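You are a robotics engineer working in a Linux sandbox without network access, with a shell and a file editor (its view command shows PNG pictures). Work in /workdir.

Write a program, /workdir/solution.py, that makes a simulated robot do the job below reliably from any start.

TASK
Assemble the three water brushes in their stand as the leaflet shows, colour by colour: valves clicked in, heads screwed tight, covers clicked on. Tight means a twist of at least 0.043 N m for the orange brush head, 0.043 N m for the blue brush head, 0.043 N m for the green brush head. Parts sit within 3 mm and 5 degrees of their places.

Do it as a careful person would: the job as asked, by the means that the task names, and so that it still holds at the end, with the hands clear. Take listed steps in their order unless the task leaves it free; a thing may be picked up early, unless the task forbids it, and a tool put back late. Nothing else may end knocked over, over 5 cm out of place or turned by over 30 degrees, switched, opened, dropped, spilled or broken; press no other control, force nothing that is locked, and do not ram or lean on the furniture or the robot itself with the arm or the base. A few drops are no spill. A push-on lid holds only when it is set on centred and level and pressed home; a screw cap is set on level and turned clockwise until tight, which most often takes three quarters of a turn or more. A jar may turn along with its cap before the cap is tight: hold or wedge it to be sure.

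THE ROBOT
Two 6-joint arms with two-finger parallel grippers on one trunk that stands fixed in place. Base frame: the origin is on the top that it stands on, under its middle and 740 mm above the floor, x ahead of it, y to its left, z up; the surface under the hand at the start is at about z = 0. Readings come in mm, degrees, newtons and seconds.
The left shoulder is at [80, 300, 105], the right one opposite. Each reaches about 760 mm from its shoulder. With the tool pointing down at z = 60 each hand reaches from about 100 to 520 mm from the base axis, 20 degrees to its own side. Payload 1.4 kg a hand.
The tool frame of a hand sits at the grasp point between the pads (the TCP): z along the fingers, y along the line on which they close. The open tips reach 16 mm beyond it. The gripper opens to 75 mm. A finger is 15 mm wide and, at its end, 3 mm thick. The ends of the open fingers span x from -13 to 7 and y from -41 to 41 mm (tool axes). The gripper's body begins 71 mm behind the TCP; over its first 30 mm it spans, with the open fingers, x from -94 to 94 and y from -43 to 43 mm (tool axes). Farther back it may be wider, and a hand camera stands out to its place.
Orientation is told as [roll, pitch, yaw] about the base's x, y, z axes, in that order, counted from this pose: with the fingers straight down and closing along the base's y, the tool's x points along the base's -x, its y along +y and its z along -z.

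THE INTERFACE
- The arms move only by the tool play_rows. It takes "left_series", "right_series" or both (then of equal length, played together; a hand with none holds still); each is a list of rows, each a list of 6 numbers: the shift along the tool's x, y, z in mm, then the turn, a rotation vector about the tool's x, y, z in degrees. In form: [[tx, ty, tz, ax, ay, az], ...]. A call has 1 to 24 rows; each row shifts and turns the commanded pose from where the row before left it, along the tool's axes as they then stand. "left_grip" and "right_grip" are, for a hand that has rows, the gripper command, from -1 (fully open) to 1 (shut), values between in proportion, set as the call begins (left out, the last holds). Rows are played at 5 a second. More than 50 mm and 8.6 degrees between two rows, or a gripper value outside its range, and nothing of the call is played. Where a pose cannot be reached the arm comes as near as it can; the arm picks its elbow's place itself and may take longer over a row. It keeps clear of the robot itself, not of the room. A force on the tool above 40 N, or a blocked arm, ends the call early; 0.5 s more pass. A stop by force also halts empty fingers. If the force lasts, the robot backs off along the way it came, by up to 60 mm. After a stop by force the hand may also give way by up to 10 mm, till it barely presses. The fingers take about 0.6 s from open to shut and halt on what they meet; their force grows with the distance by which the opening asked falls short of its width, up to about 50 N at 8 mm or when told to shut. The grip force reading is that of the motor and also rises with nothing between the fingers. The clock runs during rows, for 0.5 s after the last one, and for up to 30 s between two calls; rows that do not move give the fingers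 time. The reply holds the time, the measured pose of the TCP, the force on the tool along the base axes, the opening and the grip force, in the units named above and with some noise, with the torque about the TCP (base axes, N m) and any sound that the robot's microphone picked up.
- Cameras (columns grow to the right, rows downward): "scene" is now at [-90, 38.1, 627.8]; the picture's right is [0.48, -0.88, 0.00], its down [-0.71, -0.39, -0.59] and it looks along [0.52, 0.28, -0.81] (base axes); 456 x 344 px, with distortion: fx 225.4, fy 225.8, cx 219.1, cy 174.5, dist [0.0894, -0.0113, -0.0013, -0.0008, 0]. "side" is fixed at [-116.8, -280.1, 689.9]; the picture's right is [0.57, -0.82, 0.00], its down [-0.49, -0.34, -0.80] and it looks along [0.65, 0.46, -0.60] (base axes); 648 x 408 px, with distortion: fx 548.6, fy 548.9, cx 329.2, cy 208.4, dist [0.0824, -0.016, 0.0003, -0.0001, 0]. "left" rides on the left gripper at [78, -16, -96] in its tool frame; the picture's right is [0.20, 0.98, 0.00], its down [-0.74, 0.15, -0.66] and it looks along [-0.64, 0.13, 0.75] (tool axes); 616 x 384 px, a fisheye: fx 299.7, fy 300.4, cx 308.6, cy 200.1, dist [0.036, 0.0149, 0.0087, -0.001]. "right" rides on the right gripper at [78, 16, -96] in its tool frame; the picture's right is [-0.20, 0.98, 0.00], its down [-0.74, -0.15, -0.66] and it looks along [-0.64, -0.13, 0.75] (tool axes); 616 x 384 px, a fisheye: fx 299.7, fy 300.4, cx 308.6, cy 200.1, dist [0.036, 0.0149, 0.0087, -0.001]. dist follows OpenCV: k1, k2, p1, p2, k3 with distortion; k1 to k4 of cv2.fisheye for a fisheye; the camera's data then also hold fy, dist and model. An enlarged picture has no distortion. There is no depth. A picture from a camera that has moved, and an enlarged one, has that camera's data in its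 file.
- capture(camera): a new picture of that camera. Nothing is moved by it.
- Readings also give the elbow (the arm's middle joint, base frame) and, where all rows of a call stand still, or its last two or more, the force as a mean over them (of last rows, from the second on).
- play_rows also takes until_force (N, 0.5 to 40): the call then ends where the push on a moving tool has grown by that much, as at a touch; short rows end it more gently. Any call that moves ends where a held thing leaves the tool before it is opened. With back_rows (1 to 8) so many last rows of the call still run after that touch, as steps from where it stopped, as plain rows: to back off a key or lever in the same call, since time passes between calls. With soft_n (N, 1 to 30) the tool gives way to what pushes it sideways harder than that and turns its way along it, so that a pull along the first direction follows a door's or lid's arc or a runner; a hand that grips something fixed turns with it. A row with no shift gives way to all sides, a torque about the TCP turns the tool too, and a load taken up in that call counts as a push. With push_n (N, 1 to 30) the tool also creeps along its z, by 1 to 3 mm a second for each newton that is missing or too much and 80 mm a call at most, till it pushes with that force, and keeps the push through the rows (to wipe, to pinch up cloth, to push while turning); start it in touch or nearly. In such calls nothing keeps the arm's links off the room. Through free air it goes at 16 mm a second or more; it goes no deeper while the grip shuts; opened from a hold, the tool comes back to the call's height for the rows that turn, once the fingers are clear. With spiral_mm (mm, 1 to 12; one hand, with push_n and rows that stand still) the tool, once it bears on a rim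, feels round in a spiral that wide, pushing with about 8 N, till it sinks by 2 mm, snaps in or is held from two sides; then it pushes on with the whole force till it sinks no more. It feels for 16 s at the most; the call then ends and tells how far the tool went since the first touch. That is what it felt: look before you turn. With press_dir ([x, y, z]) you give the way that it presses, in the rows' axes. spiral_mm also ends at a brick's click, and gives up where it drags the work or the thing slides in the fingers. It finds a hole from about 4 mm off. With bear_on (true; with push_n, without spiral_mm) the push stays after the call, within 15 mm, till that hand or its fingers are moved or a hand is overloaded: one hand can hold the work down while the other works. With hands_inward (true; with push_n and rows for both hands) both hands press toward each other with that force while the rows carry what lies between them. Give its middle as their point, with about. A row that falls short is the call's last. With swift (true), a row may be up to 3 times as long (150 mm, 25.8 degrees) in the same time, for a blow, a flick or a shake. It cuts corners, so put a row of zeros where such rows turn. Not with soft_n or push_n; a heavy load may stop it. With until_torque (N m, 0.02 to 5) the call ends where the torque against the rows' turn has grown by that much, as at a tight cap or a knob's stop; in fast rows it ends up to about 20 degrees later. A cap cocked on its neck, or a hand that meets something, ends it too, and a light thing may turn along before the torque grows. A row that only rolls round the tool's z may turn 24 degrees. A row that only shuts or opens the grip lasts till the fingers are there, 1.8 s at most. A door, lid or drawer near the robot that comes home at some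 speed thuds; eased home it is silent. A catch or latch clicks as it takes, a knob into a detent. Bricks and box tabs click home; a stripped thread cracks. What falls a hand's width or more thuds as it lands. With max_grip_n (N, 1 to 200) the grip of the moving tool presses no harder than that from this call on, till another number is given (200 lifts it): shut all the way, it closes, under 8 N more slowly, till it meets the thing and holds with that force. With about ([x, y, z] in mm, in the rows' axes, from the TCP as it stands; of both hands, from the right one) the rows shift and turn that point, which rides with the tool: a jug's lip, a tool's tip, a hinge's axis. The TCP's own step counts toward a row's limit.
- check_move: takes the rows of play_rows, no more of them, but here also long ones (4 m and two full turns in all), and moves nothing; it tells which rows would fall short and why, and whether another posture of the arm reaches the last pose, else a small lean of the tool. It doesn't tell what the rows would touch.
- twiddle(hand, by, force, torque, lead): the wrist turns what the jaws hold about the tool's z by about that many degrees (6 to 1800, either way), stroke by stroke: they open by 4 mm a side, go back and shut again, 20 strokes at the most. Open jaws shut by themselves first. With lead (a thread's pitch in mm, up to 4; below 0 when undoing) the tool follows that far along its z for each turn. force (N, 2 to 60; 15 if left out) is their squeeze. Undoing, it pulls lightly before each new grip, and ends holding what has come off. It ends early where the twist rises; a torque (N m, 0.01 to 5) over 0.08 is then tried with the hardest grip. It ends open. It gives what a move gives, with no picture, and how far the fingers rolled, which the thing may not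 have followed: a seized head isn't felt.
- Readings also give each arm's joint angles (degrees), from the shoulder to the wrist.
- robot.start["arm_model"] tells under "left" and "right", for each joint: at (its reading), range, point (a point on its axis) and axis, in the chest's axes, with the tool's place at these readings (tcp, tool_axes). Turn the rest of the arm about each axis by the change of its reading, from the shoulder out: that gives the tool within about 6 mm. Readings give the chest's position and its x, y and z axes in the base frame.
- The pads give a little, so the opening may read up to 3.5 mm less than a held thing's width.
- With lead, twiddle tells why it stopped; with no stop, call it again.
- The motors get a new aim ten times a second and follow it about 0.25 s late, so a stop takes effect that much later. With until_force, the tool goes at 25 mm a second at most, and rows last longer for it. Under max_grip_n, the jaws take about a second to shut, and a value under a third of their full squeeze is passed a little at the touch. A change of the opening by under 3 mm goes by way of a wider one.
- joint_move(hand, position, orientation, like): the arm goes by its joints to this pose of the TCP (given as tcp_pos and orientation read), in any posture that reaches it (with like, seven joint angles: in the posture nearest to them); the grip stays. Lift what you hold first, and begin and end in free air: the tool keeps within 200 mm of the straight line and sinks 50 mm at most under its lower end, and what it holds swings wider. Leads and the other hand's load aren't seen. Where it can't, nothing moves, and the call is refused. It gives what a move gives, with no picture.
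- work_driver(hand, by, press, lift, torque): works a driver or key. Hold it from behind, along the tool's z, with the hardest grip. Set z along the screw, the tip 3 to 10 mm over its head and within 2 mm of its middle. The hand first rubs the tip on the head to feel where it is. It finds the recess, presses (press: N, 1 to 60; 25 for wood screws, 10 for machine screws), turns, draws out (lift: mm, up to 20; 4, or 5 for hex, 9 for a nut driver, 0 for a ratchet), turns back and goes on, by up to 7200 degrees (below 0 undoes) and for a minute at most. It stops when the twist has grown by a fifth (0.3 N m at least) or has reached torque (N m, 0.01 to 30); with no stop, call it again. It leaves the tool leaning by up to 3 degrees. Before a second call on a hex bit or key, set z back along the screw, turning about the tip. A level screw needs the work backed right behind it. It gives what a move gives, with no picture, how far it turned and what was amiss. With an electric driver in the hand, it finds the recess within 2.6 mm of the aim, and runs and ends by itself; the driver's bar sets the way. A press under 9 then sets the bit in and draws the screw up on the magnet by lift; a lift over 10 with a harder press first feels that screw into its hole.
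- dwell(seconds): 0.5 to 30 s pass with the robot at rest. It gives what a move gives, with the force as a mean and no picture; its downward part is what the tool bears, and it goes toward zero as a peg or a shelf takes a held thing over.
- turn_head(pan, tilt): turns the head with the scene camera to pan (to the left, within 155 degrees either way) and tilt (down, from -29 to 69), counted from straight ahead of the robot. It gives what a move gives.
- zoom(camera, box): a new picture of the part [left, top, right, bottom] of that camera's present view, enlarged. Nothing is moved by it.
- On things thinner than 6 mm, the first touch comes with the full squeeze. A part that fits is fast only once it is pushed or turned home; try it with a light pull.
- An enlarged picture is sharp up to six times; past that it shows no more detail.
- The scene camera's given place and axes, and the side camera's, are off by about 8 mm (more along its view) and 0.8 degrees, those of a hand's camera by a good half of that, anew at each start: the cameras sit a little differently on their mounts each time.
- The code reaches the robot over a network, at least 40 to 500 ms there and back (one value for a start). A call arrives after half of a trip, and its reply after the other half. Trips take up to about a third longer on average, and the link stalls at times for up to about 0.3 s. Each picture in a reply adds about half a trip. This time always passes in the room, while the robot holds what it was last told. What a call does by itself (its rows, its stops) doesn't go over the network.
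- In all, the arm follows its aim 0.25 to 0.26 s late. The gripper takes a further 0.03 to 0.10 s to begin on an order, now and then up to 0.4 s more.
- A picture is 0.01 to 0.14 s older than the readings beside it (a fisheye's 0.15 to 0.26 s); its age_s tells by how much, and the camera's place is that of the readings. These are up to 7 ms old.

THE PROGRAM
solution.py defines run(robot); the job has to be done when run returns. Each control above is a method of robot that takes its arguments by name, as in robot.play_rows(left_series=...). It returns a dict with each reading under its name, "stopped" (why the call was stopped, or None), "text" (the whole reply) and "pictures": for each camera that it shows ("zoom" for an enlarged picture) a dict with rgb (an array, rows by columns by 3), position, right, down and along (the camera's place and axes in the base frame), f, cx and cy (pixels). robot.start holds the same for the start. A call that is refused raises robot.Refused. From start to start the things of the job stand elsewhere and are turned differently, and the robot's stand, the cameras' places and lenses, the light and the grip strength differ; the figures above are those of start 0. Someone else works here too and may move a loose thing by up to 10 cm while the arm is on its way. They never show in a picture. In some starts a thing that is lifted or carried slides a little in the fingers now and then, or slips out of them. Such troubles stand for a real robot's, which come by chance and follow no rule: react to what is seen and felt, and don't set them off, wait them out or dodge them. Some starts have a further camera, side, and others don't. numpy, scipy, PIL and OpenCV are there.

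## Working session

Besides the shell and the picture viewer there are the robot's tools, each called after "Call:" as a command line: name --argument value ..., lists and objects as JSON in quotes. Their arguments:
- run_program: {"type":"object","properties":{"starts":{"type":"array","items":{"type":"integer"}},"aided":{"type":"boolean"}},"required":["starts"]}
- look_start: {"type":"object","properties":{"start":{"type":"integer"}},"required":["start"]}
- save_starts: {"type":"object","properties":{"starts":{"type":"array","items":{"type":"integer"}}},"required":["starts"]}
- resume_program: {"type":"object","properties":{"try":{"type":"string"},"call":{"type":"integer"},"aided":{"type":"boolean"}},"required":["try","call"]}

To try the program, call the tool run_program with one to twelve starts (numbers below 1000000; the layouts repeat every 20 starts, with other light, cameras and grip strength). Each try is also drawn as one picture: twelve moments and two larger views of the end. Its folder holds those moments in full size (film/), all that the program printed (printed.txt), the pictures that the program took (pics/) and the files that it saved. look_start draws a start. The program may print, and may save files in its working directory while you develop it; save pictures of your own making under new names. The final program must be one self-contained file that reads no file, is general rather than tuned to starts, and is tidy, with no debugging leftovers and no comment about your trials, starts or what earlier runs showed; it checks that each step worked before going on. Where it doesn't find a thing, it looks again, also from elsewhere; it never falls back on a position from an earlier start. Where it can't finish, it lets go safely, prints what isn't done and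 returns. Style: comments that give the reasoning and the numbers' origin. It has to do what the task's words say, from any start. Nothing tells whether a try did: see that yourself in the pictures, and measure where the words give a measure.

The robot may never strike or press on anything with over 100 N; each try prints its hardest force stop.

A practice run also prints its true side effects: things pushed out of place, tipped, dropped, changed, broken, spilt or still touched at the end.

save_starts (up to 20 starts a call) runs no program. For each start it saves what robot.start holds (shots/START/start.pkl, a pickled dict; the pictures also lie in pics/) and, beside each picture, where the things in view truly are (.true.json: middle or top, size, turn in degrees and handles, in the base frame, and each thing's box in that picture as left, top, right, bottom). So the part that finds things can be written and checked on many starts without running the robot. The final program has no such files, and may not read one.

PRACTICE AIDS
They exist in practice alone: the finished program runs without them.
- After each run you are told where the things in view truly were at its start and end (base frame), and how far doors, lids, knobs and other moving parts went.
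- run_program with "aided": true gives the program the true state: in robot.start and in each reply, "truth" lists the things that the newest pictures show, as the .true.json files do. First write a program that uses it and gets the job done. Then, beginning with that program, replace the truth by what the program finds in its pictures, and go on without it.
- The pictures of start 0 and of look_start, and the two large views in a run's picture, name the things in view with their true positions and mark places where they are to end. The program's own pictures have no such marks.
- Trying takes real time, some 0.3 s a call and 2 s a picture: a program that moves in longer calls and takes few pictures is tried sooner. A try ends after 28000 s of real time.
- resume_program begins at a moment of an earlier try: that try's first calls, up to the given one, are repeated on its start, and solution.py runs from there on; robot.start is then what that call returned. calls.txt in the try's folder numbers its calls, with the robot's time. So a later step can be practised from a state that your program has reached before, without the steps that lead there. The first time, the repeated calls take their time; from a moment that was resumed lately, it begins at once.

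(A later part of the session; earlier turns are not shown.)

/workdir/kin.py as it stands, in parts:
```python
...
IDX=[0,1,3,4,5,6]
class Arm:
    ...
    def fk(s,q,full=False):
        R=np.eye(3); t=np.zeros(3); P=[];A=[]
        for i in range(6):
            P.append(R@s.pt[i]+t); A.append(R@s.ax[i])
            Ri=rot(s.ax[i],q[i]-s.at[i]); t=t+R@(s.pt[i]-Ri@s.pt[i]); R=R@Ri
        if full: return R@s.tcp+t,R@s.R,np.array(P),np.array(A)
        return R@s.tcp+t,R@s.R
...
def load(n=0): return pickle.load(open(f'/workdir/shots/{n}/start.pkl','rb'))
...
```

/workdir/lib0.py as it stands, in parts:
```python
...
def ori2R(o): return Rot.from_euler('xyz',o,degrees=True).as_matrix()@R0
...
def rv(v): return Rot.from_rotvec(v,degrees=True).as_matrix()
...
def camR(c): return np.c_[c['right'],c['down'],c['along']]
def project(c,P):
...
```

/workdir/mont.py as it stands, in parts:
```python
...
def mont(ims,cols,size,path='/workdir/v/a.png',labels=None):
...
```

View /workdir/v/a.png

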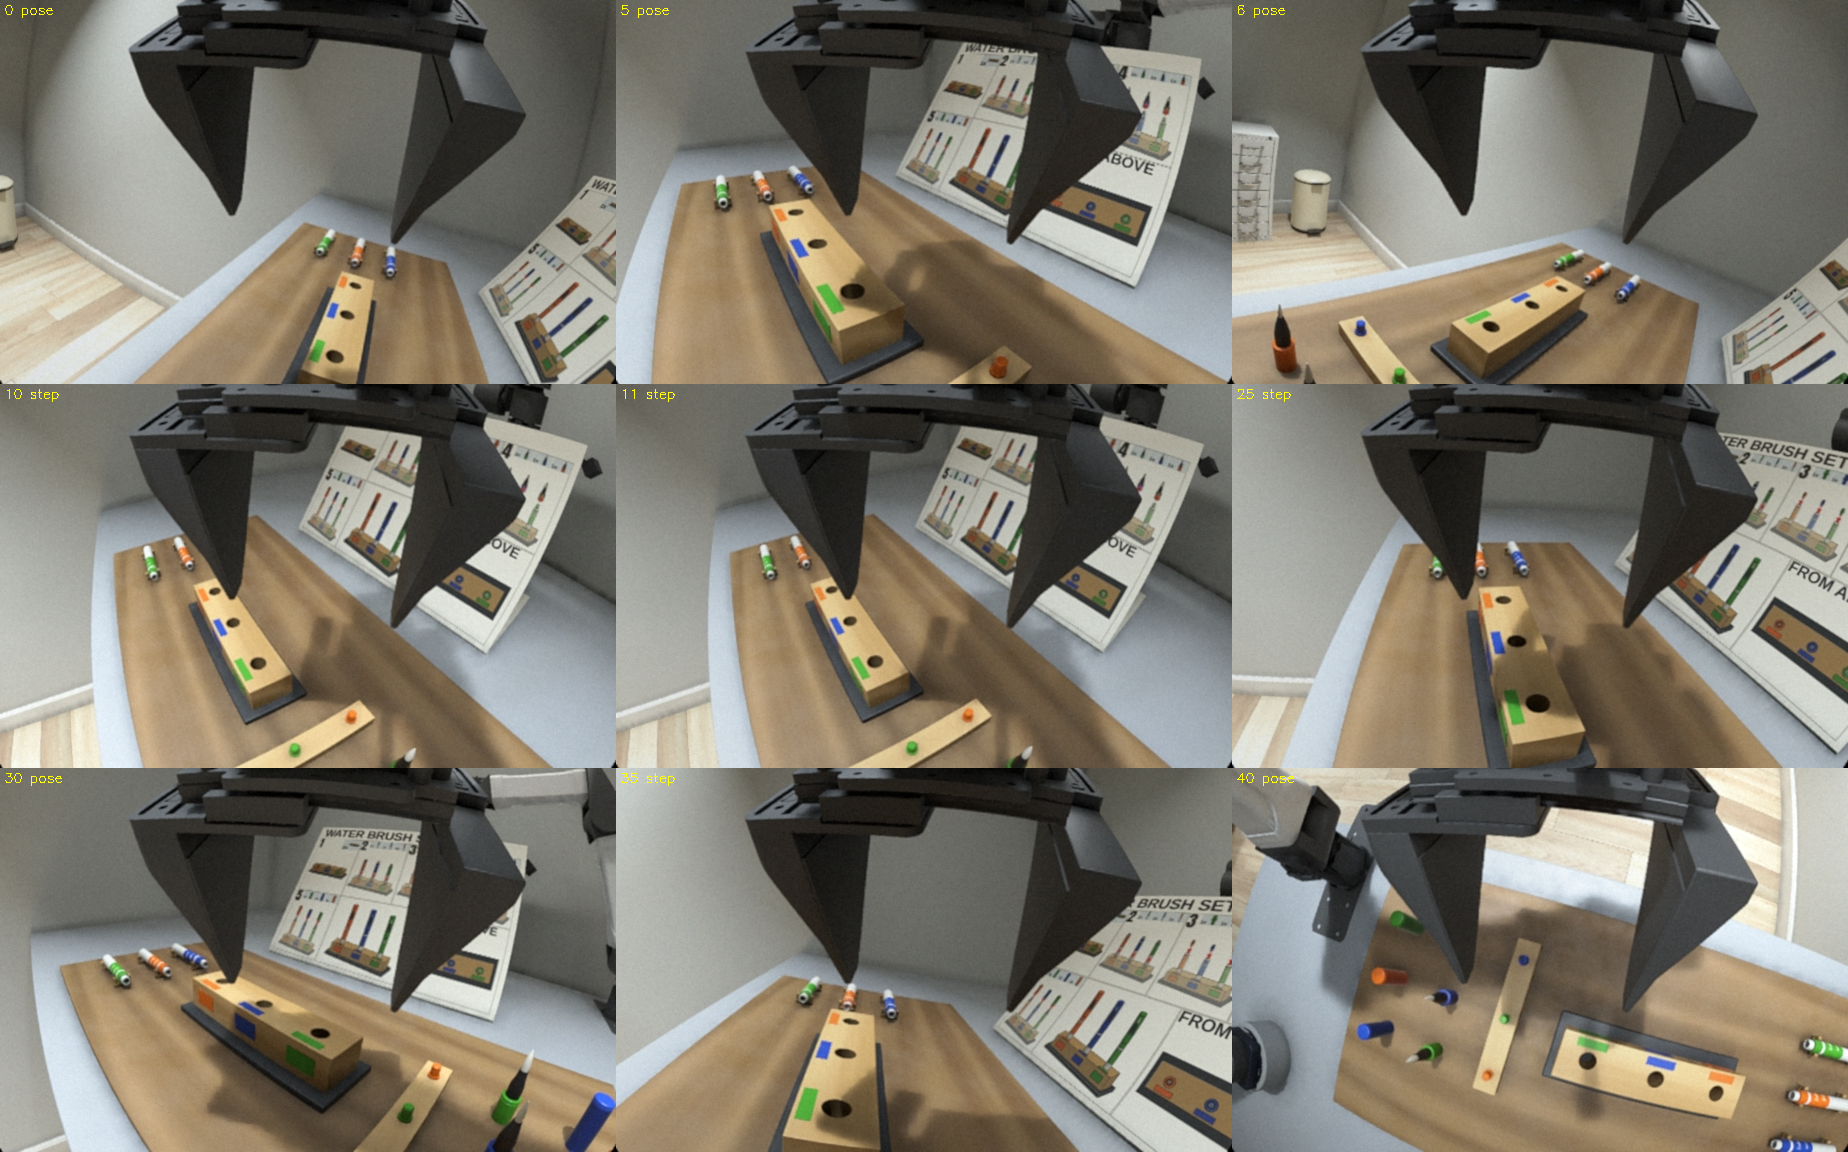

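```bash
cd /workdir; cat > study.py <<'EOF'
import numpy as np, cv2, pickle, sys
from lib0 import *
from scipy.optimize import least_squares
from scipy.ndimage import map_coordinates
def seg(a,b,step=4):
    a=np.array(a,float);b=np.array(b,float);L=np.linalg.norm(b-a);n=max(2,int(L/step)); t=(np.arange(n)+.5)/n
    return np.c_[a+t[:,None]*(b-a),np.tile((b-a)/L,(n,1))]
def rect(cx,cy,z,lx,ly,step=4,inset=1.5):
    o=[]
    for s in(-1,1):
        o.append(seg([cx-lx/2+inset,cy+s*ly/2,z],[cx+lx/2-inset,cy+s*ly/2,z],step)); o.append(seg([cx+s*lx/2,cy-ly/2+inset,z],[cx+s*lx/2,cy+ly/2-inset,z],step))
    return np.vstack(o)
def circ(c,r,n=24):
    a=np.arange(n)*2*np.pi/n
    return np.c_[c[0]+r*np.cos(a),c[1]+r*np.sin(a),np.full(n,c[2]),-np.sin(a),np.cos(a),0*a]
def lineN(a,b,n):
    a=np.array(a,float);b=np.array(b,float); t=(np.arange(n)+.5)/n
    return np.c_[a+t[:,None]*(b-a),np.tile((b-a)/np.linalg.norm(b-a),(n,1))]
def rectN(cx,cy,z,lx,ly,nx,ny,inset=1.):
    o=[]
    for s in(-1,1):
        o.append(lineN([cx-lx/2+inset,cy+s*ly/2,z],[cx+lx/2-inset,cy+s*ly/2,z],nx)); o.append(lineN([cx+s*lx/2,cy-ly/2+inset,z],[cx+s*lx/2,cy+ly/2-inset,z],ny))
    return np.vstack(o)
NAMES='L W ztop pitch hr ly ll lw sx sl sw sz'.split()
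S0=np.array([180,40,49,60,7.7,14.5,28,8,335,160,20,22.])
def world(s):
    L,W,zt,pitch,hr,ly,ll,lw,sx,sl,sw,sz=s
    E=[rectN(485,180,zt,L,W,40,12)]
    for k in(-1,0,1):
        E+=[circ([485+k*pitch,180,zt],hr),rectN(485+k*pitch,180+ly,zt+.1,ll,lw,8,3)]
    E+=[rectN(sx,190,sz,sw,sl,6,30),rectN(485,160,9,680,320,100,50)]
    return np.vstack(E)
def handmask(c,r,margin=10):
    R=ori2R(r['left_orientation']);p=np.array(r['left_tcp_pos']);g=r['left_opening']/2
    m=np.zeros(c['rgb'].shape[:2],np.uint8)
    for s in(-1,1):
        P=np.array([[x,s*(g+y),z] for x,y,z in [(7,0,16),(7,3,16),(-3,0,16),(-3,3,16),(7,8,-15),(-50,0,-38),(7,2,-60),(7,26,-60),(7,26,-45),(-94,2,-55),(-94,26,-55)]])
        cv2.fillConvexPoly(m,cv2.convexHull(project(c,P@R.T+p).astype(np.int32)),1)
    P=np.array([[x,y,-60] for x in(7,-94) for y in (-65,0,65)]+[[7,-65,-90],[7,65,-90]])
    cv2.fillConvexPoly(m,cv2.convexHull(project(c,P@R.T+p).astype(np.int32)),1)
    return cv2.dilate(m,np.ones((2*margin+1,)*2,np.uint8))
def withpose(c,x):
    R=rv(x[3:])@camR(c); return dict(c,position=c['position']+x[:3],right=R[:,0],down=R[:,1],along=R[:,2])
def uvn(c,E):
    u=project(c,E[:,:3]); t=project(c,E[:,:3]+.1*E[:,3:6])-u; t/=np.linalg.norm(t,axis=1)[:,None]+1e-12
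    return u,np.c_[-t[:,1],t[:,0]]
def search(img,u,n,reach):
    s=np.arange(-reach-1,reach+1.01,.5); t=np.c_[n[:,1],-n[:,0]]
    prof=0
    for k in(-1,0,1):
        X=(u+k*t)[:,None,:]+s[None,:,None]*n[:,None,:]
        prof=prof+cv2.remap(img,X[...,0].astype(np.float32),X[...,1].astype(np.float32),cv2.INTER_CUBIC,borderMode=cv2.BORDER_REPLICATE)/3
    g=np.linalg.norm(prof[:,2:]-prof[:,:-2],axis=2); s=s[1:-1]
    pk=(g[:,1:-1]>=g[:,:-2])&(g[:,1:-1]>=g[:,2:])
    i=1+np.argmax(g[:,1:-1]*pk*np.exp(-.5*(s[1:-1]/reach)**2),1); j=np.arange(len(u))
    a,b,c=g[j,i-1],g[j,i],g[j,i+1]
    return s[i]+.25*(a-c)/np.minimum(a-2*b+c,-1e-6), b*pk[j,i-1]
def visible(c,E,mask):
    u=project(c,E[:,:3]);h,w=mask.shape
    ok=(u[:,0]>4)&(u[:,0]<w-5)&(u[:,1]>4)&(u[:,1]<h-5)&((E[:,:3]-c['position'])@c['along']>10)
    ok[ok]=mask[u[ok,1].astype(int),u[ok,0].astype(int)]==0
    return ok
def track(c,s,x0=None):
    E=world(s); img=cv2.GaussianBlur(c['rgb'].astype(np.float32),(0,0),.6); mask=handmask(c,c['r'])
    x=np.zeros(6) if x0 is None else x0.copy()
    if x0 is None:
        sm=cv2.GaussianBlur(img,(0,0),2); gx=cv2.Sobel(sm,-1,1,0); gy=cv2.Sobel(sm,-1,0,1); best=(-1,)
        Rc=camR(c); Es=E[:-300]; ok=visible(c,Es,mask); h,w=mask.shape
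        for rz in(-4,-2,0,2,4):
          for dz in (-8,0,8):
            xx=np.r_[Rc[:,2]*dz,Rc[:,2]*rz]; u,n=uvn(withpose(c,xx),Es[ok])
            D=np.mgrid[-40:41:2,-40:41:2].reshape(2,-1).T
            U=np.round(u[None]+D[:,None]).astype(int); U[...,0]=np.clip(U[...,0],0,w-1);U[...,1]=np.clip(U[...,1],0,h-1)
            sc=(np.sqrt(np.linalg.norm(gx[U[...,1],U[...,0]]*n[None,:,:1]+gy[U[...,1],U[...,0]]*n[None,:,1:],axis=2))*(1-mask[U[...,1],U[...,0]])).mean(1)
            if sc.max()>best[0]: best=(sc.max(),u+D[sc.argmax()])
        x=least_squares(lambda x:np.r_[(project(withpose(c,x),Es[ok,:3])-best[1]).ravel(),x[:3]*2],x).x
    for reach in ((8,8,6,4,3,2,2) if x0 is None else (2,2)):
        cc=withpose(c,x); ok=visible(cc,E,mask); u,n=uvn(cc,E[ok]); d,g=search(img,u,n,reach); k=g>5
        idx=np.where(ok)[0][k]; tgt=(u+d[:,None]*n)[k]; n=n[k]
        f=lambda x:((project(withpose(c,x),E[idx,:3])-tgt)*n).sum(1)
        x=least_squares(lambda x:np.r_[f(x),x[:3]/20,x[3:]/10],x,loss='cauchy',f_scale=reach/6).x
    return x,idx,tgt,n,f(x)
def draw(c,x,s,scale=1):
    im=np.ascontiguousarray(c['rgb'][:,:,::-1]); im=cv2.resize(im,None,fx=scale,fy=scale); E=world(s); cc=withpose(c,x); ok=visible(cc,E,handmask(c,c['r']))
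    for u in project(cc,E[ok,:3]): cv2.circle(im,tuple(np.round(((u+.5)*scale-.5)*16).astype(int)),12,(0,0,255),-1,cv2.LINE_AA,4)
    return im[::-1,::-1]
if __name__=='__main__':
    from mont import mont
    L=pickle.load(open('runs/009_start0/log.pkl','rb'))+[]
    out=[]
    for i in (0,5,6,8,25,30,35,40,45):
        x,idx,tgt,n,r=track(L[i],S0); print(i,x,len(idx),np.median(abs(r))); out.append(draw(L[i],x,S0))
    mont(out,3,(616,384))
EOF
time python3 study.py
```

```text
0 [-6.75  5.23  5.66  2.38  1.16 -1.91] 340 0.2669485965657643
5 [ 4.38  7.8   6.71  1.65  0.06 -2.13] 314 0.28068575380719807
6 [-6.77  3.26  0.64  3.49  1.26 -1.82] 383 0.23297473335297242
8 [ 4.83  5.21  9.68  1.48  0.59 -2.7 ] 342 0.24377185534589862
25 [ 3.42  0.44  2.39  3.96  0.08 -2.37] 259 0.4418427635878134
30 [ 5.55  6.15  2.88  0.44 -0.22 -2.09] 376 0.22602937207326565
35 [-2.52  4.6   3.89  3.    0.37 -1.96] 290 0.12137322559181798
40 [ 1.61 -7.99  6.47  1.22  0.67 -1.9 ] 326 0.5775852589134955
45 [-2.61  5.12  3.78  3.16  0.51 -1.92] 292 0.14209649460905485
real	0m9.551s
user	0m8.614s
sys	0m0.986s
```

View /workdir/v/a.png

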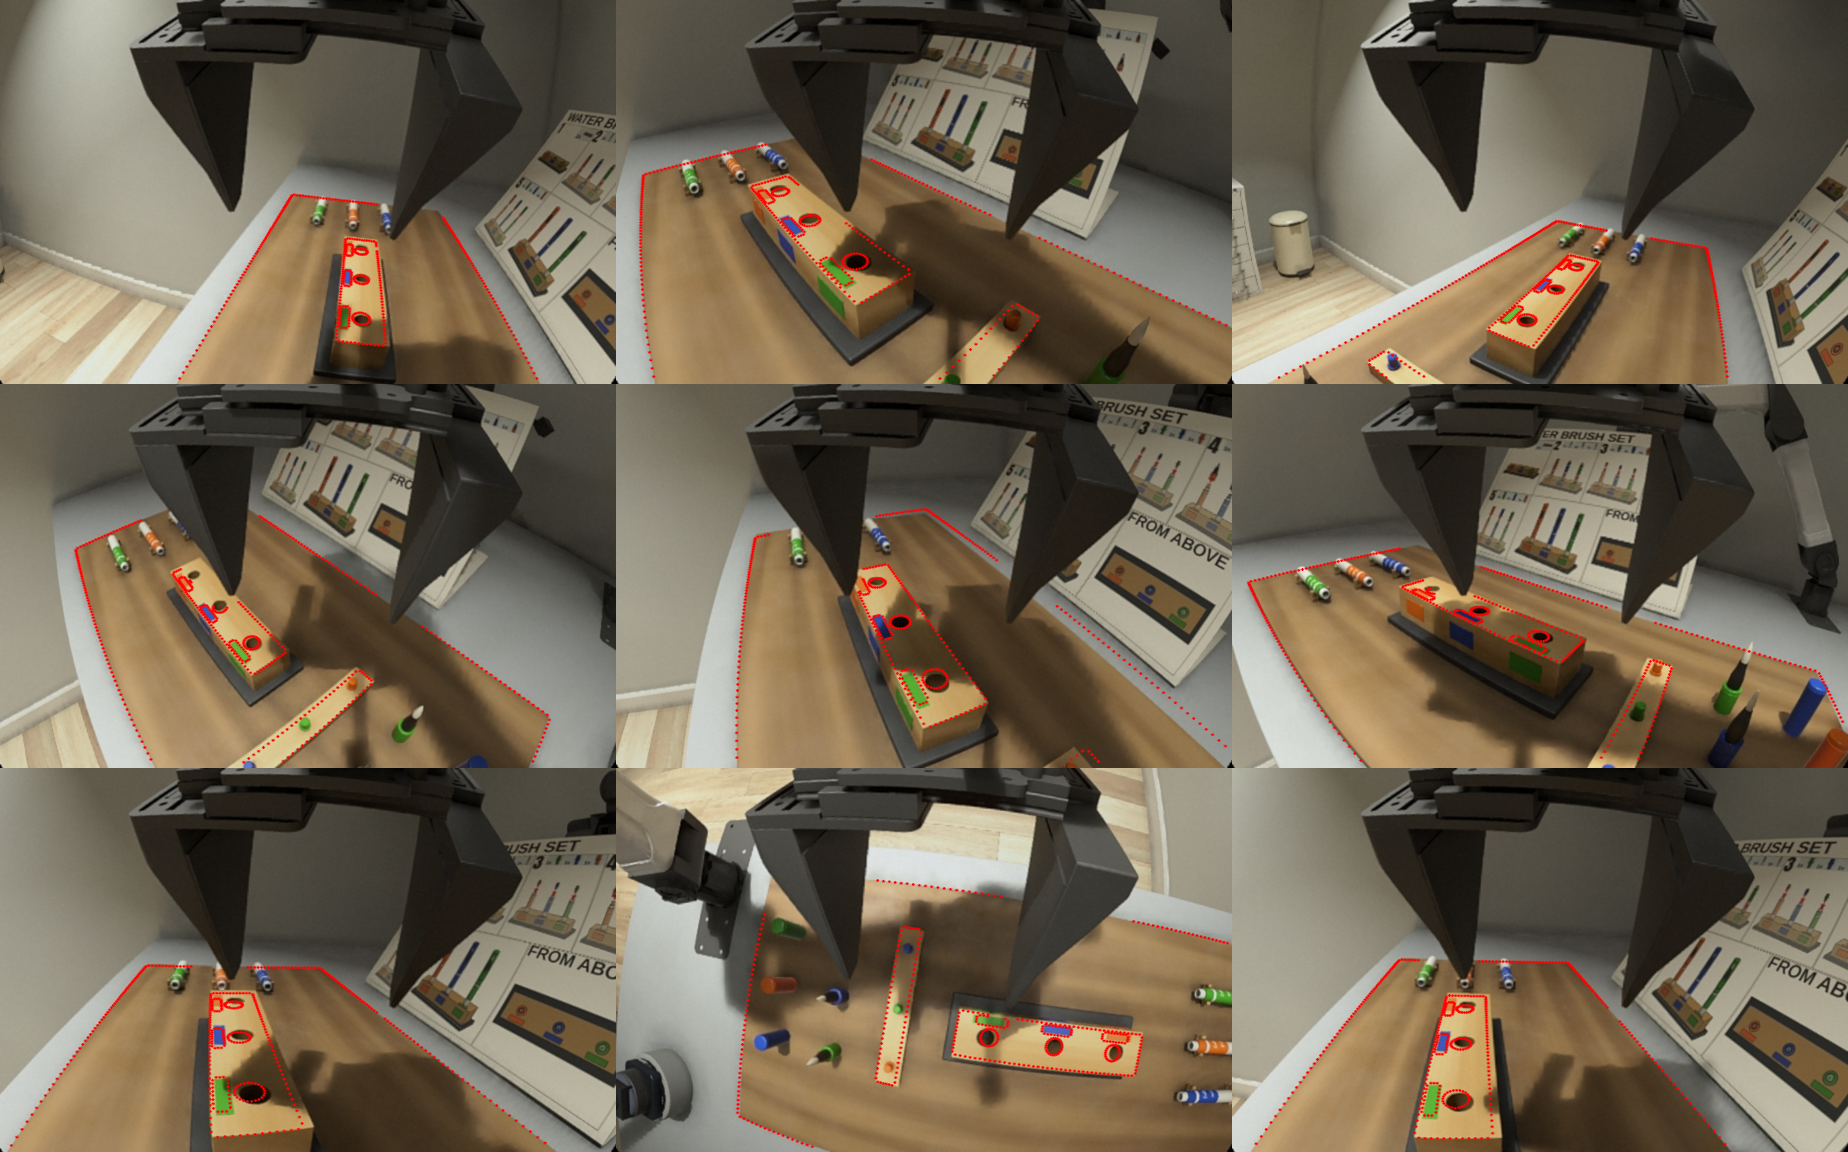

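```bash
cd /workdir; cat > study2.py <<'EOF'
from study import *
from mont import mont
L=[c for st in (0,9) for c in pickle.load(open(f'runs/009_start{st}/log.pkl','rb')) if c['tag']=='pose']
s=np.array([180,44,49,60,7.7,16,30,8,335,160,24,22.])
X=[track(c,s)[0] for c in L]
imgs=[cv2.GaussianBlur(c['rgb'].astype(np.float32),(0,0),.6) for c in L]; masks=[handmask(c,c['r']) for c in L]
for reach in (6,6,5,4,4,3,3,2,2,2):
    H=np.eye(len(s))*1e-3; g=np.zeros(len(s)); st=[]; res=[]
    E=world(s); Es=[world(s+np.eye(len(s))[k]*.01) for k in range(len(s))]
    for c,x,img,mask in zip(L,X,imgs,masks):
        cc=withpose(c,x); ok=visible(cc,E,mask); u,n=uvn(cc,E[ok]); d,gr=search(img,u,n,reach)
        w=(gr>5)/(1+(d/(reach/4))**2); res.append(np.median(abs(d)))
        Jx=np.array([((project(withpose(c,x+np.eye(6)[k]*.01),E[ok,:3])-u)*n).sum(1)/.01 for k in range(6)]).T
        Js=np.array([((project(cc,e[ok,:3])-u)*n).sum(1)/.01 for e in Es]).T
        A=Jx.T@(w[:,None]*Jx)+np.eye(6)*1e-3;B=Jx.T@(w[:,None]*Js); Ai=np.linalg.inv(A); gx=Jx.T@(w*d)
        H+=Js.T@(w[:,None]*Js)-B.T@Ai@B; g+=Js.T@(w*d)-B.T@Ai@gx; st.append((Ai,B,gx))
    ds=np.linalg.solve(H,g); s=s+ds
    X=[x+Ai@(gx-B@ds) for x,(Ai,B,gx) in zip(X,st)]
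    print(reach,dict(zip(NAMES,s.round(2).tolist())),np.median(res).round(3),np.max(res).round(2))
mont([draw(L[i],X[i],s,1.5) for i in (1,12,13,19)],2,(924,576))
EOF
time python3 study2.py
```

```text
6 {'L': 183.49, 'W': 44.02, 'ztop': 50.06, 'pitch': 63.56, 'hr': 7.32, 'ly': 15.81, 'll': 28.33, 'lw': 8.82, 'sx': 335.1, 'sl': 159.68, 'sw': 24.05, 'sz': 23.23} 0.247 2.05
6 {'L': 183.82, 'W': 43.98, 'ztop': 50.24, 'pitch': 64.81, 'hr': 7.48, 'ly': 15.94, 'll': 27.98, 'lw': 9.25, 'sx': 335.23, 'sl': 159.69, 'sw': 24.06, 'sz': 23.32} 0.181 2.1
5 {'L': 183.86, 'W': 44.01, 'ztop': 50.23, 'pitch': 64.89, 'hr': 7.54, 'ly': 16.16, 'll': 27.97, 'lw': 9.56, 'sx': 335.21, 'sl': 159.77, 'sw': 24.07, 'sz': 23.29} 0.161 1.84
4 {'L': 183.91, 'W': 44.04, 'ztop': 50.19, 'pitch': 64.91, 'hr': 7.55, 'ly': 16.47, 'll': 27.96, 'lw': 10.07, 'sx': 335.18, 'sl': 159.83, 'sw': 24.08, 'sz': 23.28} 0.15 1.5
4 {'L': 183.93, 'W': 44.05, 'ztop': 50.17, 'pitch': 64.92, 'hr': 7.55, 'ly': 16.69, 'll': 27.95, 'lw': 10.51, 'sx': 335.17, 'sl': 159.85, 'sw': 24.08, 'sz': 23.27} 0.141 1.54
3 {'L': 183.99, 'W': 44.08, 'ztop': 50.12, 'pitch': 64.94, 'hr': 7.56, 'ly': 16.76, 'll': 27.94, 'lw': 10.62, 'sx': 335.12, 'sl': 159.87, 'sw': 24.08, 'sz': 23.25} 0.133 1.1
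3 {'L': 184.0, 'W': 44.09, 'ztop': 50.11, 'pitch': 64.95, 'hr': 7.56, 'ly': 16.78, 'll': 27.94, 'lw': 10.64, 'sx': 335.11, 'sl': 159.87, 'sw': 24.08, 'sz': 23.24} 0.127 1.13
2 {'L': 184.08, 'W': 44.12, 'ztop': 50.05, 'pitch': 64.97, 'hr': 7.56, 'ly': 16.79, 'll': 27.94, 'lw': 10.65, 'sx': 335.06, 'sl': 159.93, 'sw': 24.09, 'sz': 23.19} 0.124 0.77
2 {'L': 184.11, 'W': 44.13, 'ztop': 50.02, 'pitch': 64.98, 'hr': 7.56, 'ly': 16.79, 'll': 27.94, 'lw': 10.65, 'sx': 335.04, 'sl': 159.94, 'sw': 24.09, 'sz': 23.17} 0.123 0.78
2 {'L': 184.12, 'W': 44.13, 'ztop': 50.01, 'pitch': 64.99, 'hr': 7.56, 'ly': 16.8, 'll': 27.95, 'lw': 10.66, 'sx': 335.03, 'sl': 159.96, 'sw': 24.09, 'sz': 23.15} 0.12 0.77
real	1m2.759s
user	0m57.942s
sys	0m4.964s
```

View /workdir/v/a.png

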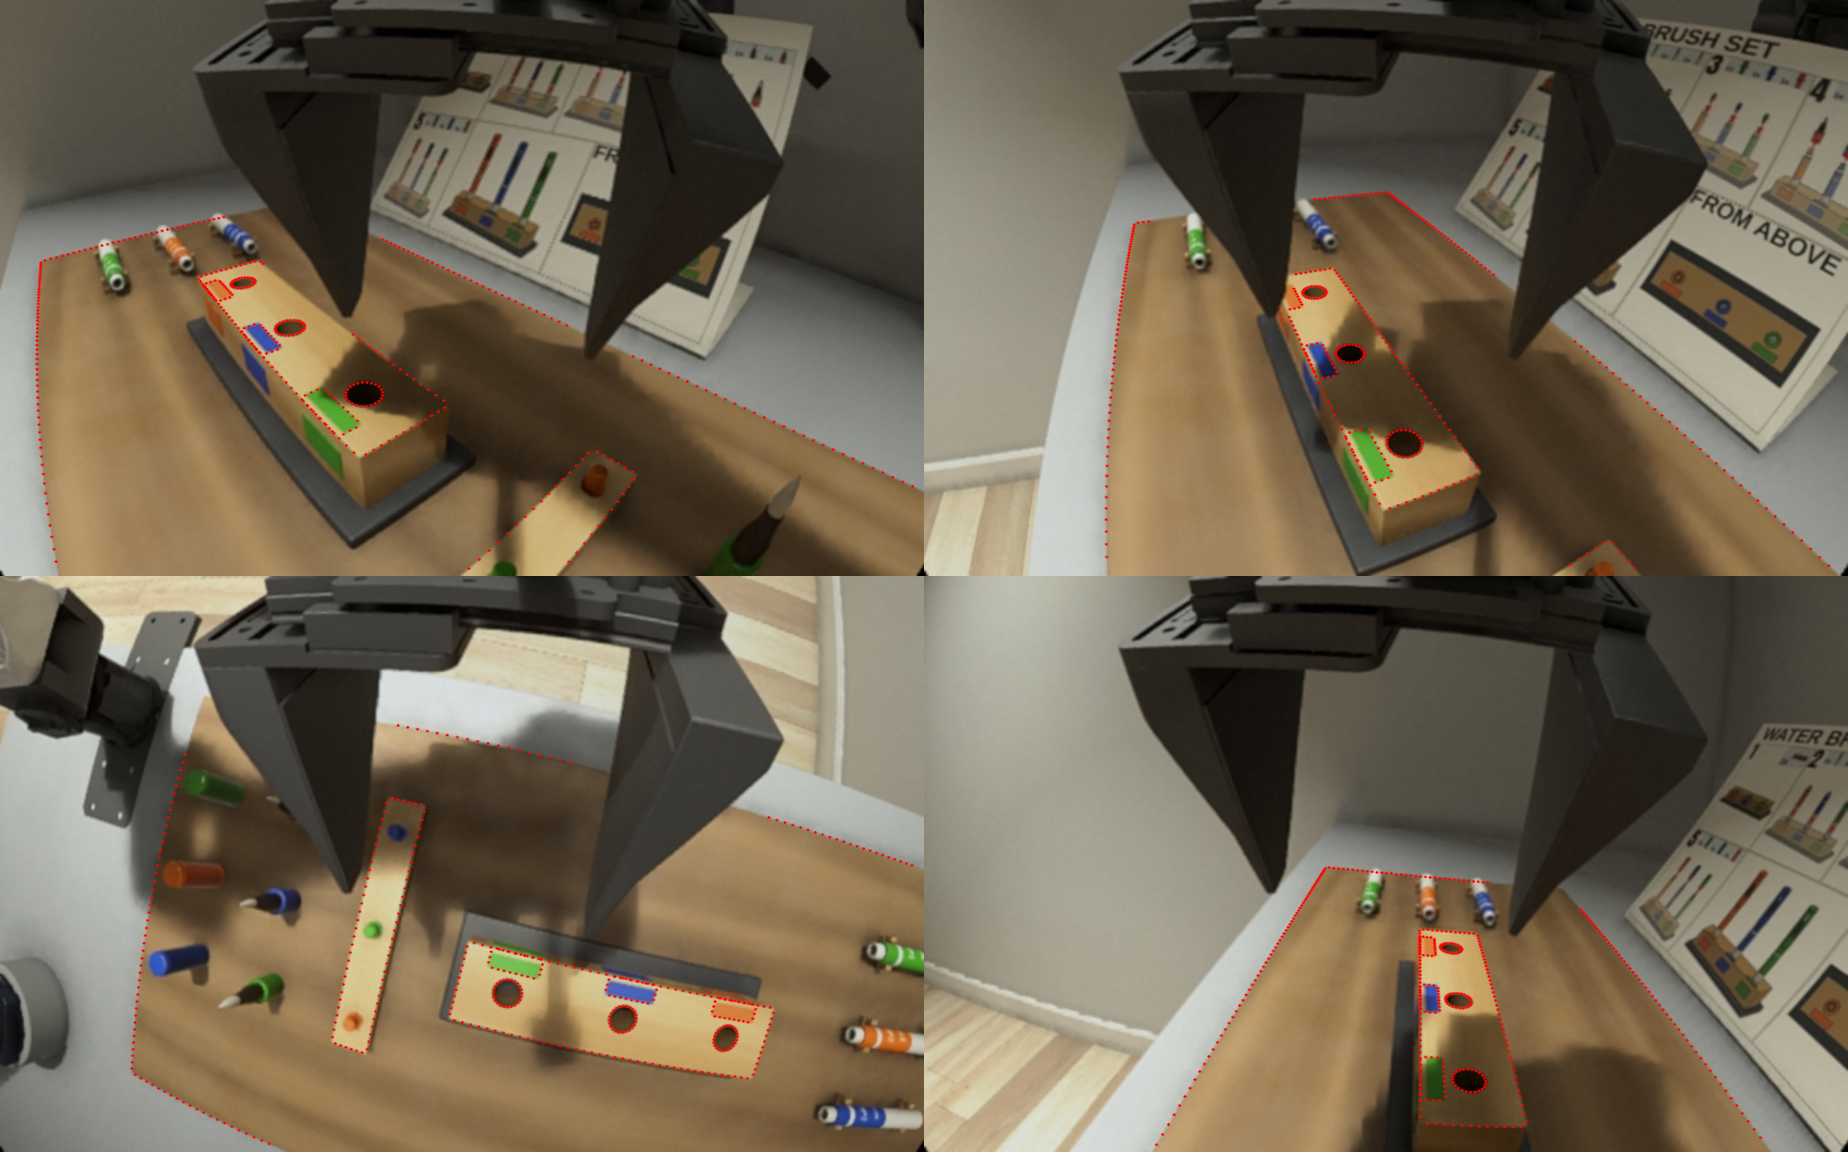

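```bash
cd /workdir; cat > study3.py <<'EOF'
from study import *
from multiprocessing import Pool
s=np.array([184,44,49.6,65,7.6,15.5,28,8,335,160,24,22.8])
def one(st):
    L=pickle.load(open(f'runs/009_start{st}/log.pkl','rb')); out=[]
    for c in L:
        x,idx,tgt,n,r=track(c,s)
        out.append(dict(x=x,res=np.median(abs(r)),n=len(idx),tag=c['tag'],r=c['r'],C=c['position'],Rc=camR(c)))
    return out
if __name__=='__main__':
    with Pool(2) as p: pickle.dump(dict(zip((0,1,9,16),p.map(one,(0,1,9,16)))),open('kinstudy.pkl','wb'))
EOF
OMP_NUM_THREADS=1 python3 study3.py
cat > study4.py <<'EOF'
import pickle,numpy as np
from kin import Arm,load,IDX
from lib0 import *
from scipy.optimize import least_squares
D=pickle.load(open('kinstudy.pkl','rb'))
def torque(a,q):
    p,R,P,A=a.fk(q,True)
    ms=[(1.2,(P[1]+P[2])/2,1),(1.0,(P[2]+P[3])/2,2),(.45,(P[3]+P[4])/2,3),(.4,P[5],4),(.7,p+R@[-40,0,-90],5)]
    return np.array([sum(np.cross((c-P[j])/1000,[0,0,-9.81*m])@A[j] for m,c,l in ms if l>=j) for j in range(6)])
for st,L in D.items():
    a=Arm(load(st)); L=[d for d in L if d['res']<.22]
    for d in L:
        d['q']=np.array(d['r']['left_joint angles'])[IDX]; d['tau']=torque(a,d['q']); p,R,P,A=a.fk(d['q'],True)
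        d['J']=np.vstack([np.cross(A,d['C']-P).T*np.pi/180,A.T]); d['M']=np.kron(np.eye(2),d['Rc'])
    W=np.array([1,1,1,4,4,4.])
    def fit(feat,name):
        A=np.vstack([W[:,None]*feat(d) for d in L]); y=np.concatenate([W*d['x'] for d in L])
        sol=least_squares(lambda t:np.r_[A@t-y,t*.02],np.zeros(A.shape[1]),loss='soft_l1').x
        r=(A@sol-y).reshape(-1,6)/W; print(st,name,len(L),'rms',r.std(0),'\n    ',sol); return r
    fit(lambda d:np.c_[d['J'],d['M']],'off+mount')
    fit(lambda d:np.c_[d['J'],d['M'],(d['J']*d['tau'])[:,1:]],'+tau')
    r=fit(lambda d:np.c_[d['J'],d['M'],(d['J']*d['tau'])[:,1:],(d['J']*np.tanh(d['tau']/.02))[:,3:]],'+tau+sign')
    if st==0:
        for d,e in zip(L,r): print(d['tag'],d['q'],d['tau'][1:],e,np.linalg.solve(d['J'],e))
EOF
python3 study4.py
```

```text
0 off+mount 56 rms [0.79 0.68 0.81 0.19 0.14 0.11] 
     [ 0.09  0.69 -1.16  1.63  0.15  5.49 19.28  2.61 -4.42 -0.02 -5.15  6.25]
0 +tau 56 rms [0.65 0.66 0.63 0.13 0.13 0.11] 
     [  0.14   0.67  -3.01   1.57   0.21  14.58  38.83   3.99  -3.35  -0.05 -11.1   13.06   0.     0.34   0.01  -0.5    8.48]
0 +tau+sign 56 rms [0.73 0.68 0.61 0.12 0.08 0.11] 
     [ 0.16  0.72 -3.01  1.52  0.17 12.65 34.78  3.89 -3.57 -0.08 -9.78 11.61 -0.    0.34 -0.13 -0.63  0.04  0.16  0.05 -0.05]
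pose [ 18.7 -12.6 104.9  56.7 100.4  16.8] [ 4.08  5.85  0.88 -0.1   0.  ] [ 1.36 -0.04  0.52  0.11  0.08 -0.09] [-0.03  0.38 -0.41  0.12 -0.   -0.15]
step [ 18.7 -12.6 104.8  56.6 100.4  16.8] [ 4.08  5.86  0.89 -0.1   0.  ] [ 1.41  0.06  0.38  0.09  0.1  -0.06] [-0.08  0.38 -0.38  0.09 -0.02 -0.15]
step [ 18.8 -12.6 104.9  56.7 100.4  16.8] [ 4.08  5.85  0.88 -0.1   0.  ] [ 1.36 -0.01  0.42  0.15  0.08 -0.08] [-0.02  0.39 -0.4   0.11  0.05 -0.15]
step [ 18.4 -12.8 104.9  56.7 100.3  16.5] [ 4.05  5.86  0.89 -0.09  0.  ] [1.67 1.16 0.42 0.13 0.12 0.15] [-0.37  0.35 -0.36  0.12 -0.04 -0.23]
step [ 18.7 -12.8 105.   56.6 100.4  16.7] [ 4.05  5.86  0.89 -0.1   0.  ] [ 1.43  0.05  0.38  0.12  0.1  -0.07] [-0.06  0.4  -0.39  0.1  -0.   -0.16]
pose [ 19.3   3.5 104.8  50.2  75.3 -32.6] [6.2  5.7  0.65 0.14 0.  ] [-0.41 -0.58 -0.24 -0.17  0.03 -0.14] [ 0.1  -0.08  0.12 -0.07 -0.17  0.02]
pose [ 39.6  -1.5  97.7  61.2 122.4  52. ] [ 5.47  5.68  0.65 -0.31  0.  ] [ 0.01  0.01  1.63 -0.32  0.07  0.04] [-0.14 -0.08 -0.23  0.17 -0.31  0.03]
pose [ 28.3  10.9  91.4  68.  115.7  68.7] [ 6.95  5.41  0.34 -0.26  0.  ] [ 0.23  0.56  0.85 -0.13  0.06  0.22] [-0.16 -0.07 -0.07  0.17 -0.13  0.09]
pose [ 23.2   7.6  79.4  83.7  85.1 -27.4] [6.26 5.18 0.33 0.04 0.  ] [ 0.09  0.4   0.15 -0.04 -0.06  0.11] [-0.11 -0.03 -0.03 -0.01 -0.01 -0.  ]
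step [ 23.    7.6  78.9  83.7  85.1 -27.5] [6.26 5.18 0.34 0.04 0.  ] [-0.07  0.64  0.14 -0.06 -0.01  0.11] [-0.16 -0.06  0.02  0.01 -0.06 -0.04]
step [ 23.1   7.5  79.1  83.7  85.1 -27.5] [6.25 5.18 0.34 0.04 0.  ] [-0.09  0.4   0.09 -0.05 -0.04  0.06] [-0.09 -0.07  0.03 -0.02 -0.03 -0.02]
step [ 22.7   7.3  79.6  83.7  85.1 -27.9] [6.22 5.18 0.33 0.04 0.  ] [-0.    0.58  0.26 -0.04 -0.04  0.12] [-0.14 -0.05 -0.03  0.02 -0.02 -0.02]
step [ 22.9   7.3  79.6  83.7  85.1 -27.7] [6.22 5.18 0.33 0.04 0.  ] [-0.1  -0.44  0.04 -0.04 -0.03 -0.1 ] [ 0.11 -0.01 -0.01 -0.01 -0.03  0.01]
pose [27.4  7.1 89.4 62.5 98.3 26.9] [ 6.68  5.67  0.64 -0.08 -0.  ] [-0.79 -0.45  0.16 -0.14  0.   -0.09] [ 0.11 -0.13  0.13 -0.05 -0.11  0.06]
pose [-13.3  39.2  64.6  83.8  52.   77.5] [10.12  4.96 -0.11  0.43 -0.  ] [-0.93 -1.54 -0.65  0.07 -0.1  -0.27] [ 0.17 -0.17  0.4  -0.27  0.06 -0.11]
pose [ 11.2   4.6  99.1  61.   72.9 -45.2] [ 6.22  5.56  0.49  0.17 -0.  ] [-0.3  -0.87  0.13  0.09 -0.05 -0.11] [ 0.23 -0.08  0.07 -0.05  0.12  0.09]
pose [27.3 22.1 70.6 70.2 87.3 -8.6] [8.58 5.51 0.54 0.03 0.  ] [-0.54 -0.04 -0.69 -0.12 -0.01 -0.08] [ 0.03 -0.2   0.42 -0.29 -0.11 -0.01]
step [27.1 22.9 69.5 70.6 87.3 -8.6] [8.68 5.5  0.53 0.03 0.  ] [-0.26  0.37 -0.57 -0.13 -0.03  0.05] [-0.07 -0.19  0.38 -0.27 -0.11  0.01]
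step [27.2 22.9 69.8 70.6 87.3 -8.6] [8.68 5.5  0.52 0.03 0.  ] [-0.76  0.08 -0.65 -0.12 -0.05 -0.03] [ 0.02 -0.29  0.53 -0.34 -0.08  0.02]
step [27.1 22.8 70.5 70.6 87.3 -8.7] [ 8.66  5.5   0.51  0.03 -0.  ] [-0.2   0.73 -0.52 -0.11 -0.08  0.1 ] [-0.12 -0.24  0.42 -0.3  -0.07 -0.  ]
step [27.3 22.8 70.4 70.6 87.3 -8.6] [ 8.66  5.5   0.51  0.03 -0.  ] [-0.96 -0.16 -0.72 -0.1  -0.08 -0.04] [ 0.08 -0.32  0.58 -0.38 -0.04  0.05]
pose [ 26.8   1.5  98.9  56.2 104.8  16.4] [ 5.97  5.76  0.69 -0.15  0.  ] [ 0.58  0.87  0.08 -0.01 -0.01  0.18] [-0.24 -0.01 -0.01 -0.01 -0.03 -0.05]
pose [ 22.8  -7.  109.1  39.3  87.4  -3.2] [5.14 6.13 1.06 0.02 0.  ] [ 0.57  0.53  0.12 -0.18  0.12  0.09] [-0.25  0.1  -0.1   0.04 -0.27  0.  ]
pose [  4.5   6.1 102.2  64.   54.9 -77.4] [6.21 5.34 0.28 0.36 0.  ] [-0.53  0.3  -0.13 -0.06 -0.04  0.15] [-0.08 -0.14  0.17 -0.13 -0.05  0.09]
pose [ 16.   11.4  90.1  58.3  83.8 -16. ] [7.3  5.68 0.62 0.06 0.  ] [-0.15 -0.6  -0.43  0.1  -0.02 -0.16] [ 0.17  0.    0.1  -0.09  0.1  -0.02]
step [ 15.9  11.8  89.6  58.3  83.8 -16. ] [7.36 5.69 0.62 0.06 0.  ] [-0.01 -0.37 -0.71  0.12 -0.03 -0.13] [ 0.13  0.01  0.15 -0.15  0.11 -0.04]
step [ 16.   11.7  89.9  58.2  83.8 -16. ] [7.34 5.69 0.62 0.06 0.  ] [-0.17 -0.46 -0.53  0.07 -0.03 -0.14] [ 0.14 -0.03  0.15 -0.13  0.07 -0.03]
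step [ 15.7  11.7  90.   58.2  83.7 -16.2] [ 7.34  5.68  0.62  0.06 -0.  ] [ 0.09  0.84 -0.58  0.09  0.    0.09] [-0.13 -0.01  0.16 -0.11  0.06 -0.07]
step [ 16.   11.7  90.   58.2  83.8 -16.1] [7.34 5.68 0.62 0.06 0.  ] [-0.42 -0.28 -0.71  0.08 -0.03 -0.16] [ 0.13 -0.09  0.27 -0.18  0.06 -0.06]
pose [-13.4  13.4  96.7  74.3  52.7  81.8] [ 6.9   5.01 -0.03  0.42 -0.  ] [ 0.55  0.45 -0.1   0.01  0.02 -0.07] [-0.06  0.21 -0.24  0.15  0.02 -0.16]
pose [  1.    3.5 102.3  59.5  61.1 -61. ] [ 6.03  5.53  0.47  0.29 -0.  ] [-0.76 -0.37  0.83  0.15 -0.07  0.14] [ 0.12 -0.22  0.08 -0.04  0.22  0.24]
pose [ 24.7  24.5  73.5  78.6  84.5 -62. ] [8.6  5.22 0.17 0.04 0.  ] [-1.11  0.08 -0.56  0.06 -0.16 -0.01] [ 0.09 -0.36  0.67 -0.43  0.13  0.07]
pose [ 21.6   0.1 112.2  28.3  88.2  -2.1] [6.11 6.09 1.08 0.02 0.  ] [-0.01  0.18 -0.14 -0.12  0.03  0.17] [-0.11 -0.03  0.07 -0.06 -0.05  0.13]
step [ 21.5   0.2 111.9  28.3  88.2  -2.1] [6.13 6.1  1.08 0.02 0.  ] [ 0.4   0.77 -0.01 -0.14  0.01  0.22] [-0.24 -0.02  0.03 -0.05 -0.12  0.07]
step [ 21.6   0.  112.1  28.3  88.2  -2.1] [6.1  6.1  1.08 0.02 0.  ] [-0.23  0.03 -0.14 -0.09  0.04  0.09] [-0.04 -0.04  0.08 -0.04 -0.05  0.1 ]
step [ 21.2  -0.2 112.3  28.3  88.1  -2.1] [6.07 6.1  1.08 0.02 0.  ] [ 0.27  0.98 -0.09 -0.13  0.05  0.17] [-0.27 -0.03  0.06 -0.03 -0.17  0.01]
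step [ 21.5  -0.2 112.3  28.3  88.3  -2. ] [6.07 6.1  1.08 0.01 0.  ] [-0.14 -0.4  -0.   -0.11  0.04 -0.05] [ 0.03  0.01 -0.   -0.01 -0.1   0.07]
pose [ 17.1 -10.9 120.   43.3  68.1 -35.5] [4.3  5.84 0.79 0.21 0.  ] [-0.32  0.37  0.37 -0.17  0.1   0.07] [-0.17 -0.06 -0.06  0.16 -0.22 -0.  ]
pose [ -9.1  10.3  92.4  70.9  45.4 -92.4] [6.78 5.32 0.25 0.44 0.  ] [-0.02 -0.03  0.32  0.11 -0.1   0.05] [ 0.04 -0.11  0.08 -0.17  0.1   0.12]
pose [ 15.3  -5.9 107.2  44.6  96.4   9.4] [ 5.19  6.03  0.96 -0.06  0.  ] [ 0.98  0.13 -0.18  0.11  0.06 -0.13] [-0.01  0.27 -0.2  -0.   -0.01 -0.17]
pose [-12.1  11.5  91.6  83.9  54.8  77.7] [ 6.6   4.97 -0.1   0.4  -0.  ] [ 0.5   0.64  0.17 -0.    0.05 -0.07] [-0.09  0.22 -0.3   0.24  0.03 -0.19]
step [-12.   12.1  91.1  83.9  54.8  77.7] [ 6.68  4.97 -0.1   0.4  -0.  ] [ 0.61  0.17  0.22  0.01  0.06 -0.12] [-0.    0.24 -0.35  0.26  0.04 -0.15]
step [-12.1  12.   91.5  83.9  54.8  77.6] [ 6.66  4.96 -0.11  0.4  -0.  ] [ 0.3   0.88  0.28  0.02  0.01 -0.07] [-0.14  0.19 -0.29  0.26  0.04 -0.25]
step [-12.5  12.   91.4  84.2  54.8  77.1] [ 6.65  4.95 -0.12  0.4  -0.  ] [ 0.36  1.04  0.31 -0.01  0.05 -0.01] [-0.17  0.18 -0.28  0.28  0.03 -0.21]
step [-12.3  12.   91.4  84.2  54.8  77.3] [ 6.65  4.96 -0.12  0.4  -0.  ] [ 0.24 -0.22  0.54 -0.02  0.03 -0.21] [ 0.05  0.2  -0.35  0.29  0.01 -0.19]
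pose [ 26.    2.5 103.4  38.7  94.6   6.7] [ 6.41  6.06  0.99 -0.04  0.  ] [-0.22 -0.6   0.   -0.15  0.07 -0.07] [ 0.06  0.02 -0.01 -0.01 -0.14  0.09]
pose [-10.   29.2  65.4  75.5  48.1 -76.2] [9.32 5.34 0.33 0.42 0.  ] [ 0.07 -1.22 -0.45  0.19 -0.19 -0.14] [ 0.23 -0.32  0.61 -0.55  0.16  0.08]
pose [  5.8 -11.7 114.7  54.8  60.8 -49.3] [ 4.07  5.72  0.65  0.28 -0.  ] [-0.53 -0.69  1.5   0.06  0.05 -0.08] [ 0.22 -0.08 -0.26  0.34  0.11  0.12]
pose [ 22.1  33.2  66.   74.8 127.5  81.1] [ 9.76  5.3   0.24 -0.38 -0.  ] [-1.5  -0.27 -0.45  0.03 -0.15 -0.11] [ 0.13 -0.45  0.8  -0.46  0.09  0.02]
step [ 22.1  34.4  64.3  75.6 127.5  81.3] [ 9.9   5.28  0.23 -0.38 -0.  ] [-1.46 -0.18 -0.64  0.06 -0.16 -0.07] [ 0.13 -0.47  0.87 -0.49  0.12  0.06]
step [ 22.2  34.4  65.3  75.5 127.5  81.3] [ 9.88  5.27  0.21 -0.38  0.  ] [-1.56 -0.32 -0.32  0.04 -0.21 -0.08] [ 0.15 -0.51  0.87 -0.49  0.12  0.07]
step [ 21.9  33.9  66.   75.1 127.5  81.1] [ 9.83  5.27  0.21 -0.38  0.  ] [-0.5   1.15 -0.36  0.06 -0.22  0.08] [-0.08 -0.45  0.77 -0.51  0.13 -0.02]
step [ 22.2  33.9  65.7  75.3 127.5  81.3] [ 9.83  5.27  0.22 -0.38  0.  ] [-1.33 -0.18 -0.59  0.04 -0.17 -0.08] [ 0.12 -0.44  0.83 -0.5   0.1   0.04]
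pose [ 28.   23.7  69.   73.  102.2  38.6] [ 8.72  5.44  0.46 -0.12  0.  ] [-0.8   0.54  0.23 -0.27  0.   -0.04] [-0.07 -0.33  0.47 -0.27 -0.26 -0.05]
pose [ -6.  -14.1 118.2  48.7  69.3 -34.8] [3.87 5.85 0.78 0.2  0.  ] [-0.58  2.62  2.6   0.38  0.13  0.04] [-0.43  0.05 -0.6   0.84  0.16 -0.57]
pose [-13.5  24.1  87.9  76.1  39.8  79.4] [ 8.24  4.91 -0.11  0.52 -0.  ] [ 0.19  1.16  0.07 -0.03 -0.    0.04] [-0.16  0.13 -0.17  0.2  -0.02 -0.2 ]
1 off+mount 49 rms [1.78 1.54 2.93 0.16 0.12 0.12] 
     [  -1.      2.6    -3.53    4.5    -1.51 -122.75 -259.07  -17.85  -15.2    -0.21   79.58  -91.01]
1 +tau 49 rms [1.88 1.55 1.67 0.21 0.23 0.11] 
     [  -0.99    3.33   -7.3     4.65   -1.56 -129.14 -272.76  -18.11  -15.77   -0.3    83.8   -95.76   -0.11    0.72   -0.51    0.13   13.59]
1 +tau+sign 49 rms [1.79 1.55 1.72 0.17 0.25 0.12] 
     [  -1.02    3.34   -7.35    4.73   -1.6  -125.66 -265.39  -17.89  -15.13   -0.36   81.47  -93.15   -0.11    0.72   -0.38   -0.33    0.09   -0.06    0.19    0.71]
9 off+mount 51 rms [3.07 2.19 4.37 0.24 0.15 0.15] 
     [   0.43   -4.6     6.08   -6.81    0.99  -48.05 -120.      4.97  -16.39   -0.01   36.67  -41.72]
9 +tau 51 rms [3.86 2.5  2.51 0.15 0.25 0.16] 
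     [  0.34  -5.74  10.5   -7.01   1.06 -30.15 -81.85   4.24 -14.31  -0.11  24.84 -28.17   0.21  -0.92   1.42  -0.63  13.75]
9 +tau+sign 51 rms [3.69 2.53 2.62 0.15 0.23 0.18] 
     [  0.42  -5.63  10.6   -7.13   1.   -28.43 -77.81   4.85 -14.29  -0.14  23.83 -26.88   0.19  -0.92   1.22  -0.63  -0.07   0.19   0.02   0.46]
16 off+mount 50 rms [0.83 0.62 0.75 0.15 0.1  0.1 ] 
     [-0.42  0.93 -1.38  1.79 -0.29 -4.03 -9.1   3.99  6.18  0.36  2.83 -3.6 ]
16 +tau 50 rms [0.65 0.58 0.63 0.12 0.09 0.1 ] 
     [-0.39  0.95 -2.86  1.75 -0.27  2.7   5.4   4.95  7.07  0.29 -1.55  1.46 -0.    0.27  0.12 -0.3  17.33]
16 +tau+sign 50 rms [0.68 0.58 0.63 0.1  0.08 0.1 ] 
     [-0.38  0.98 -2.84  1.74 -0.3   1.    1.8   4.8   6.94  0.26 -0.43  0.17 -0.    0.27  0.08 -0.56  0.05  0.05  0.11  0.49]
```

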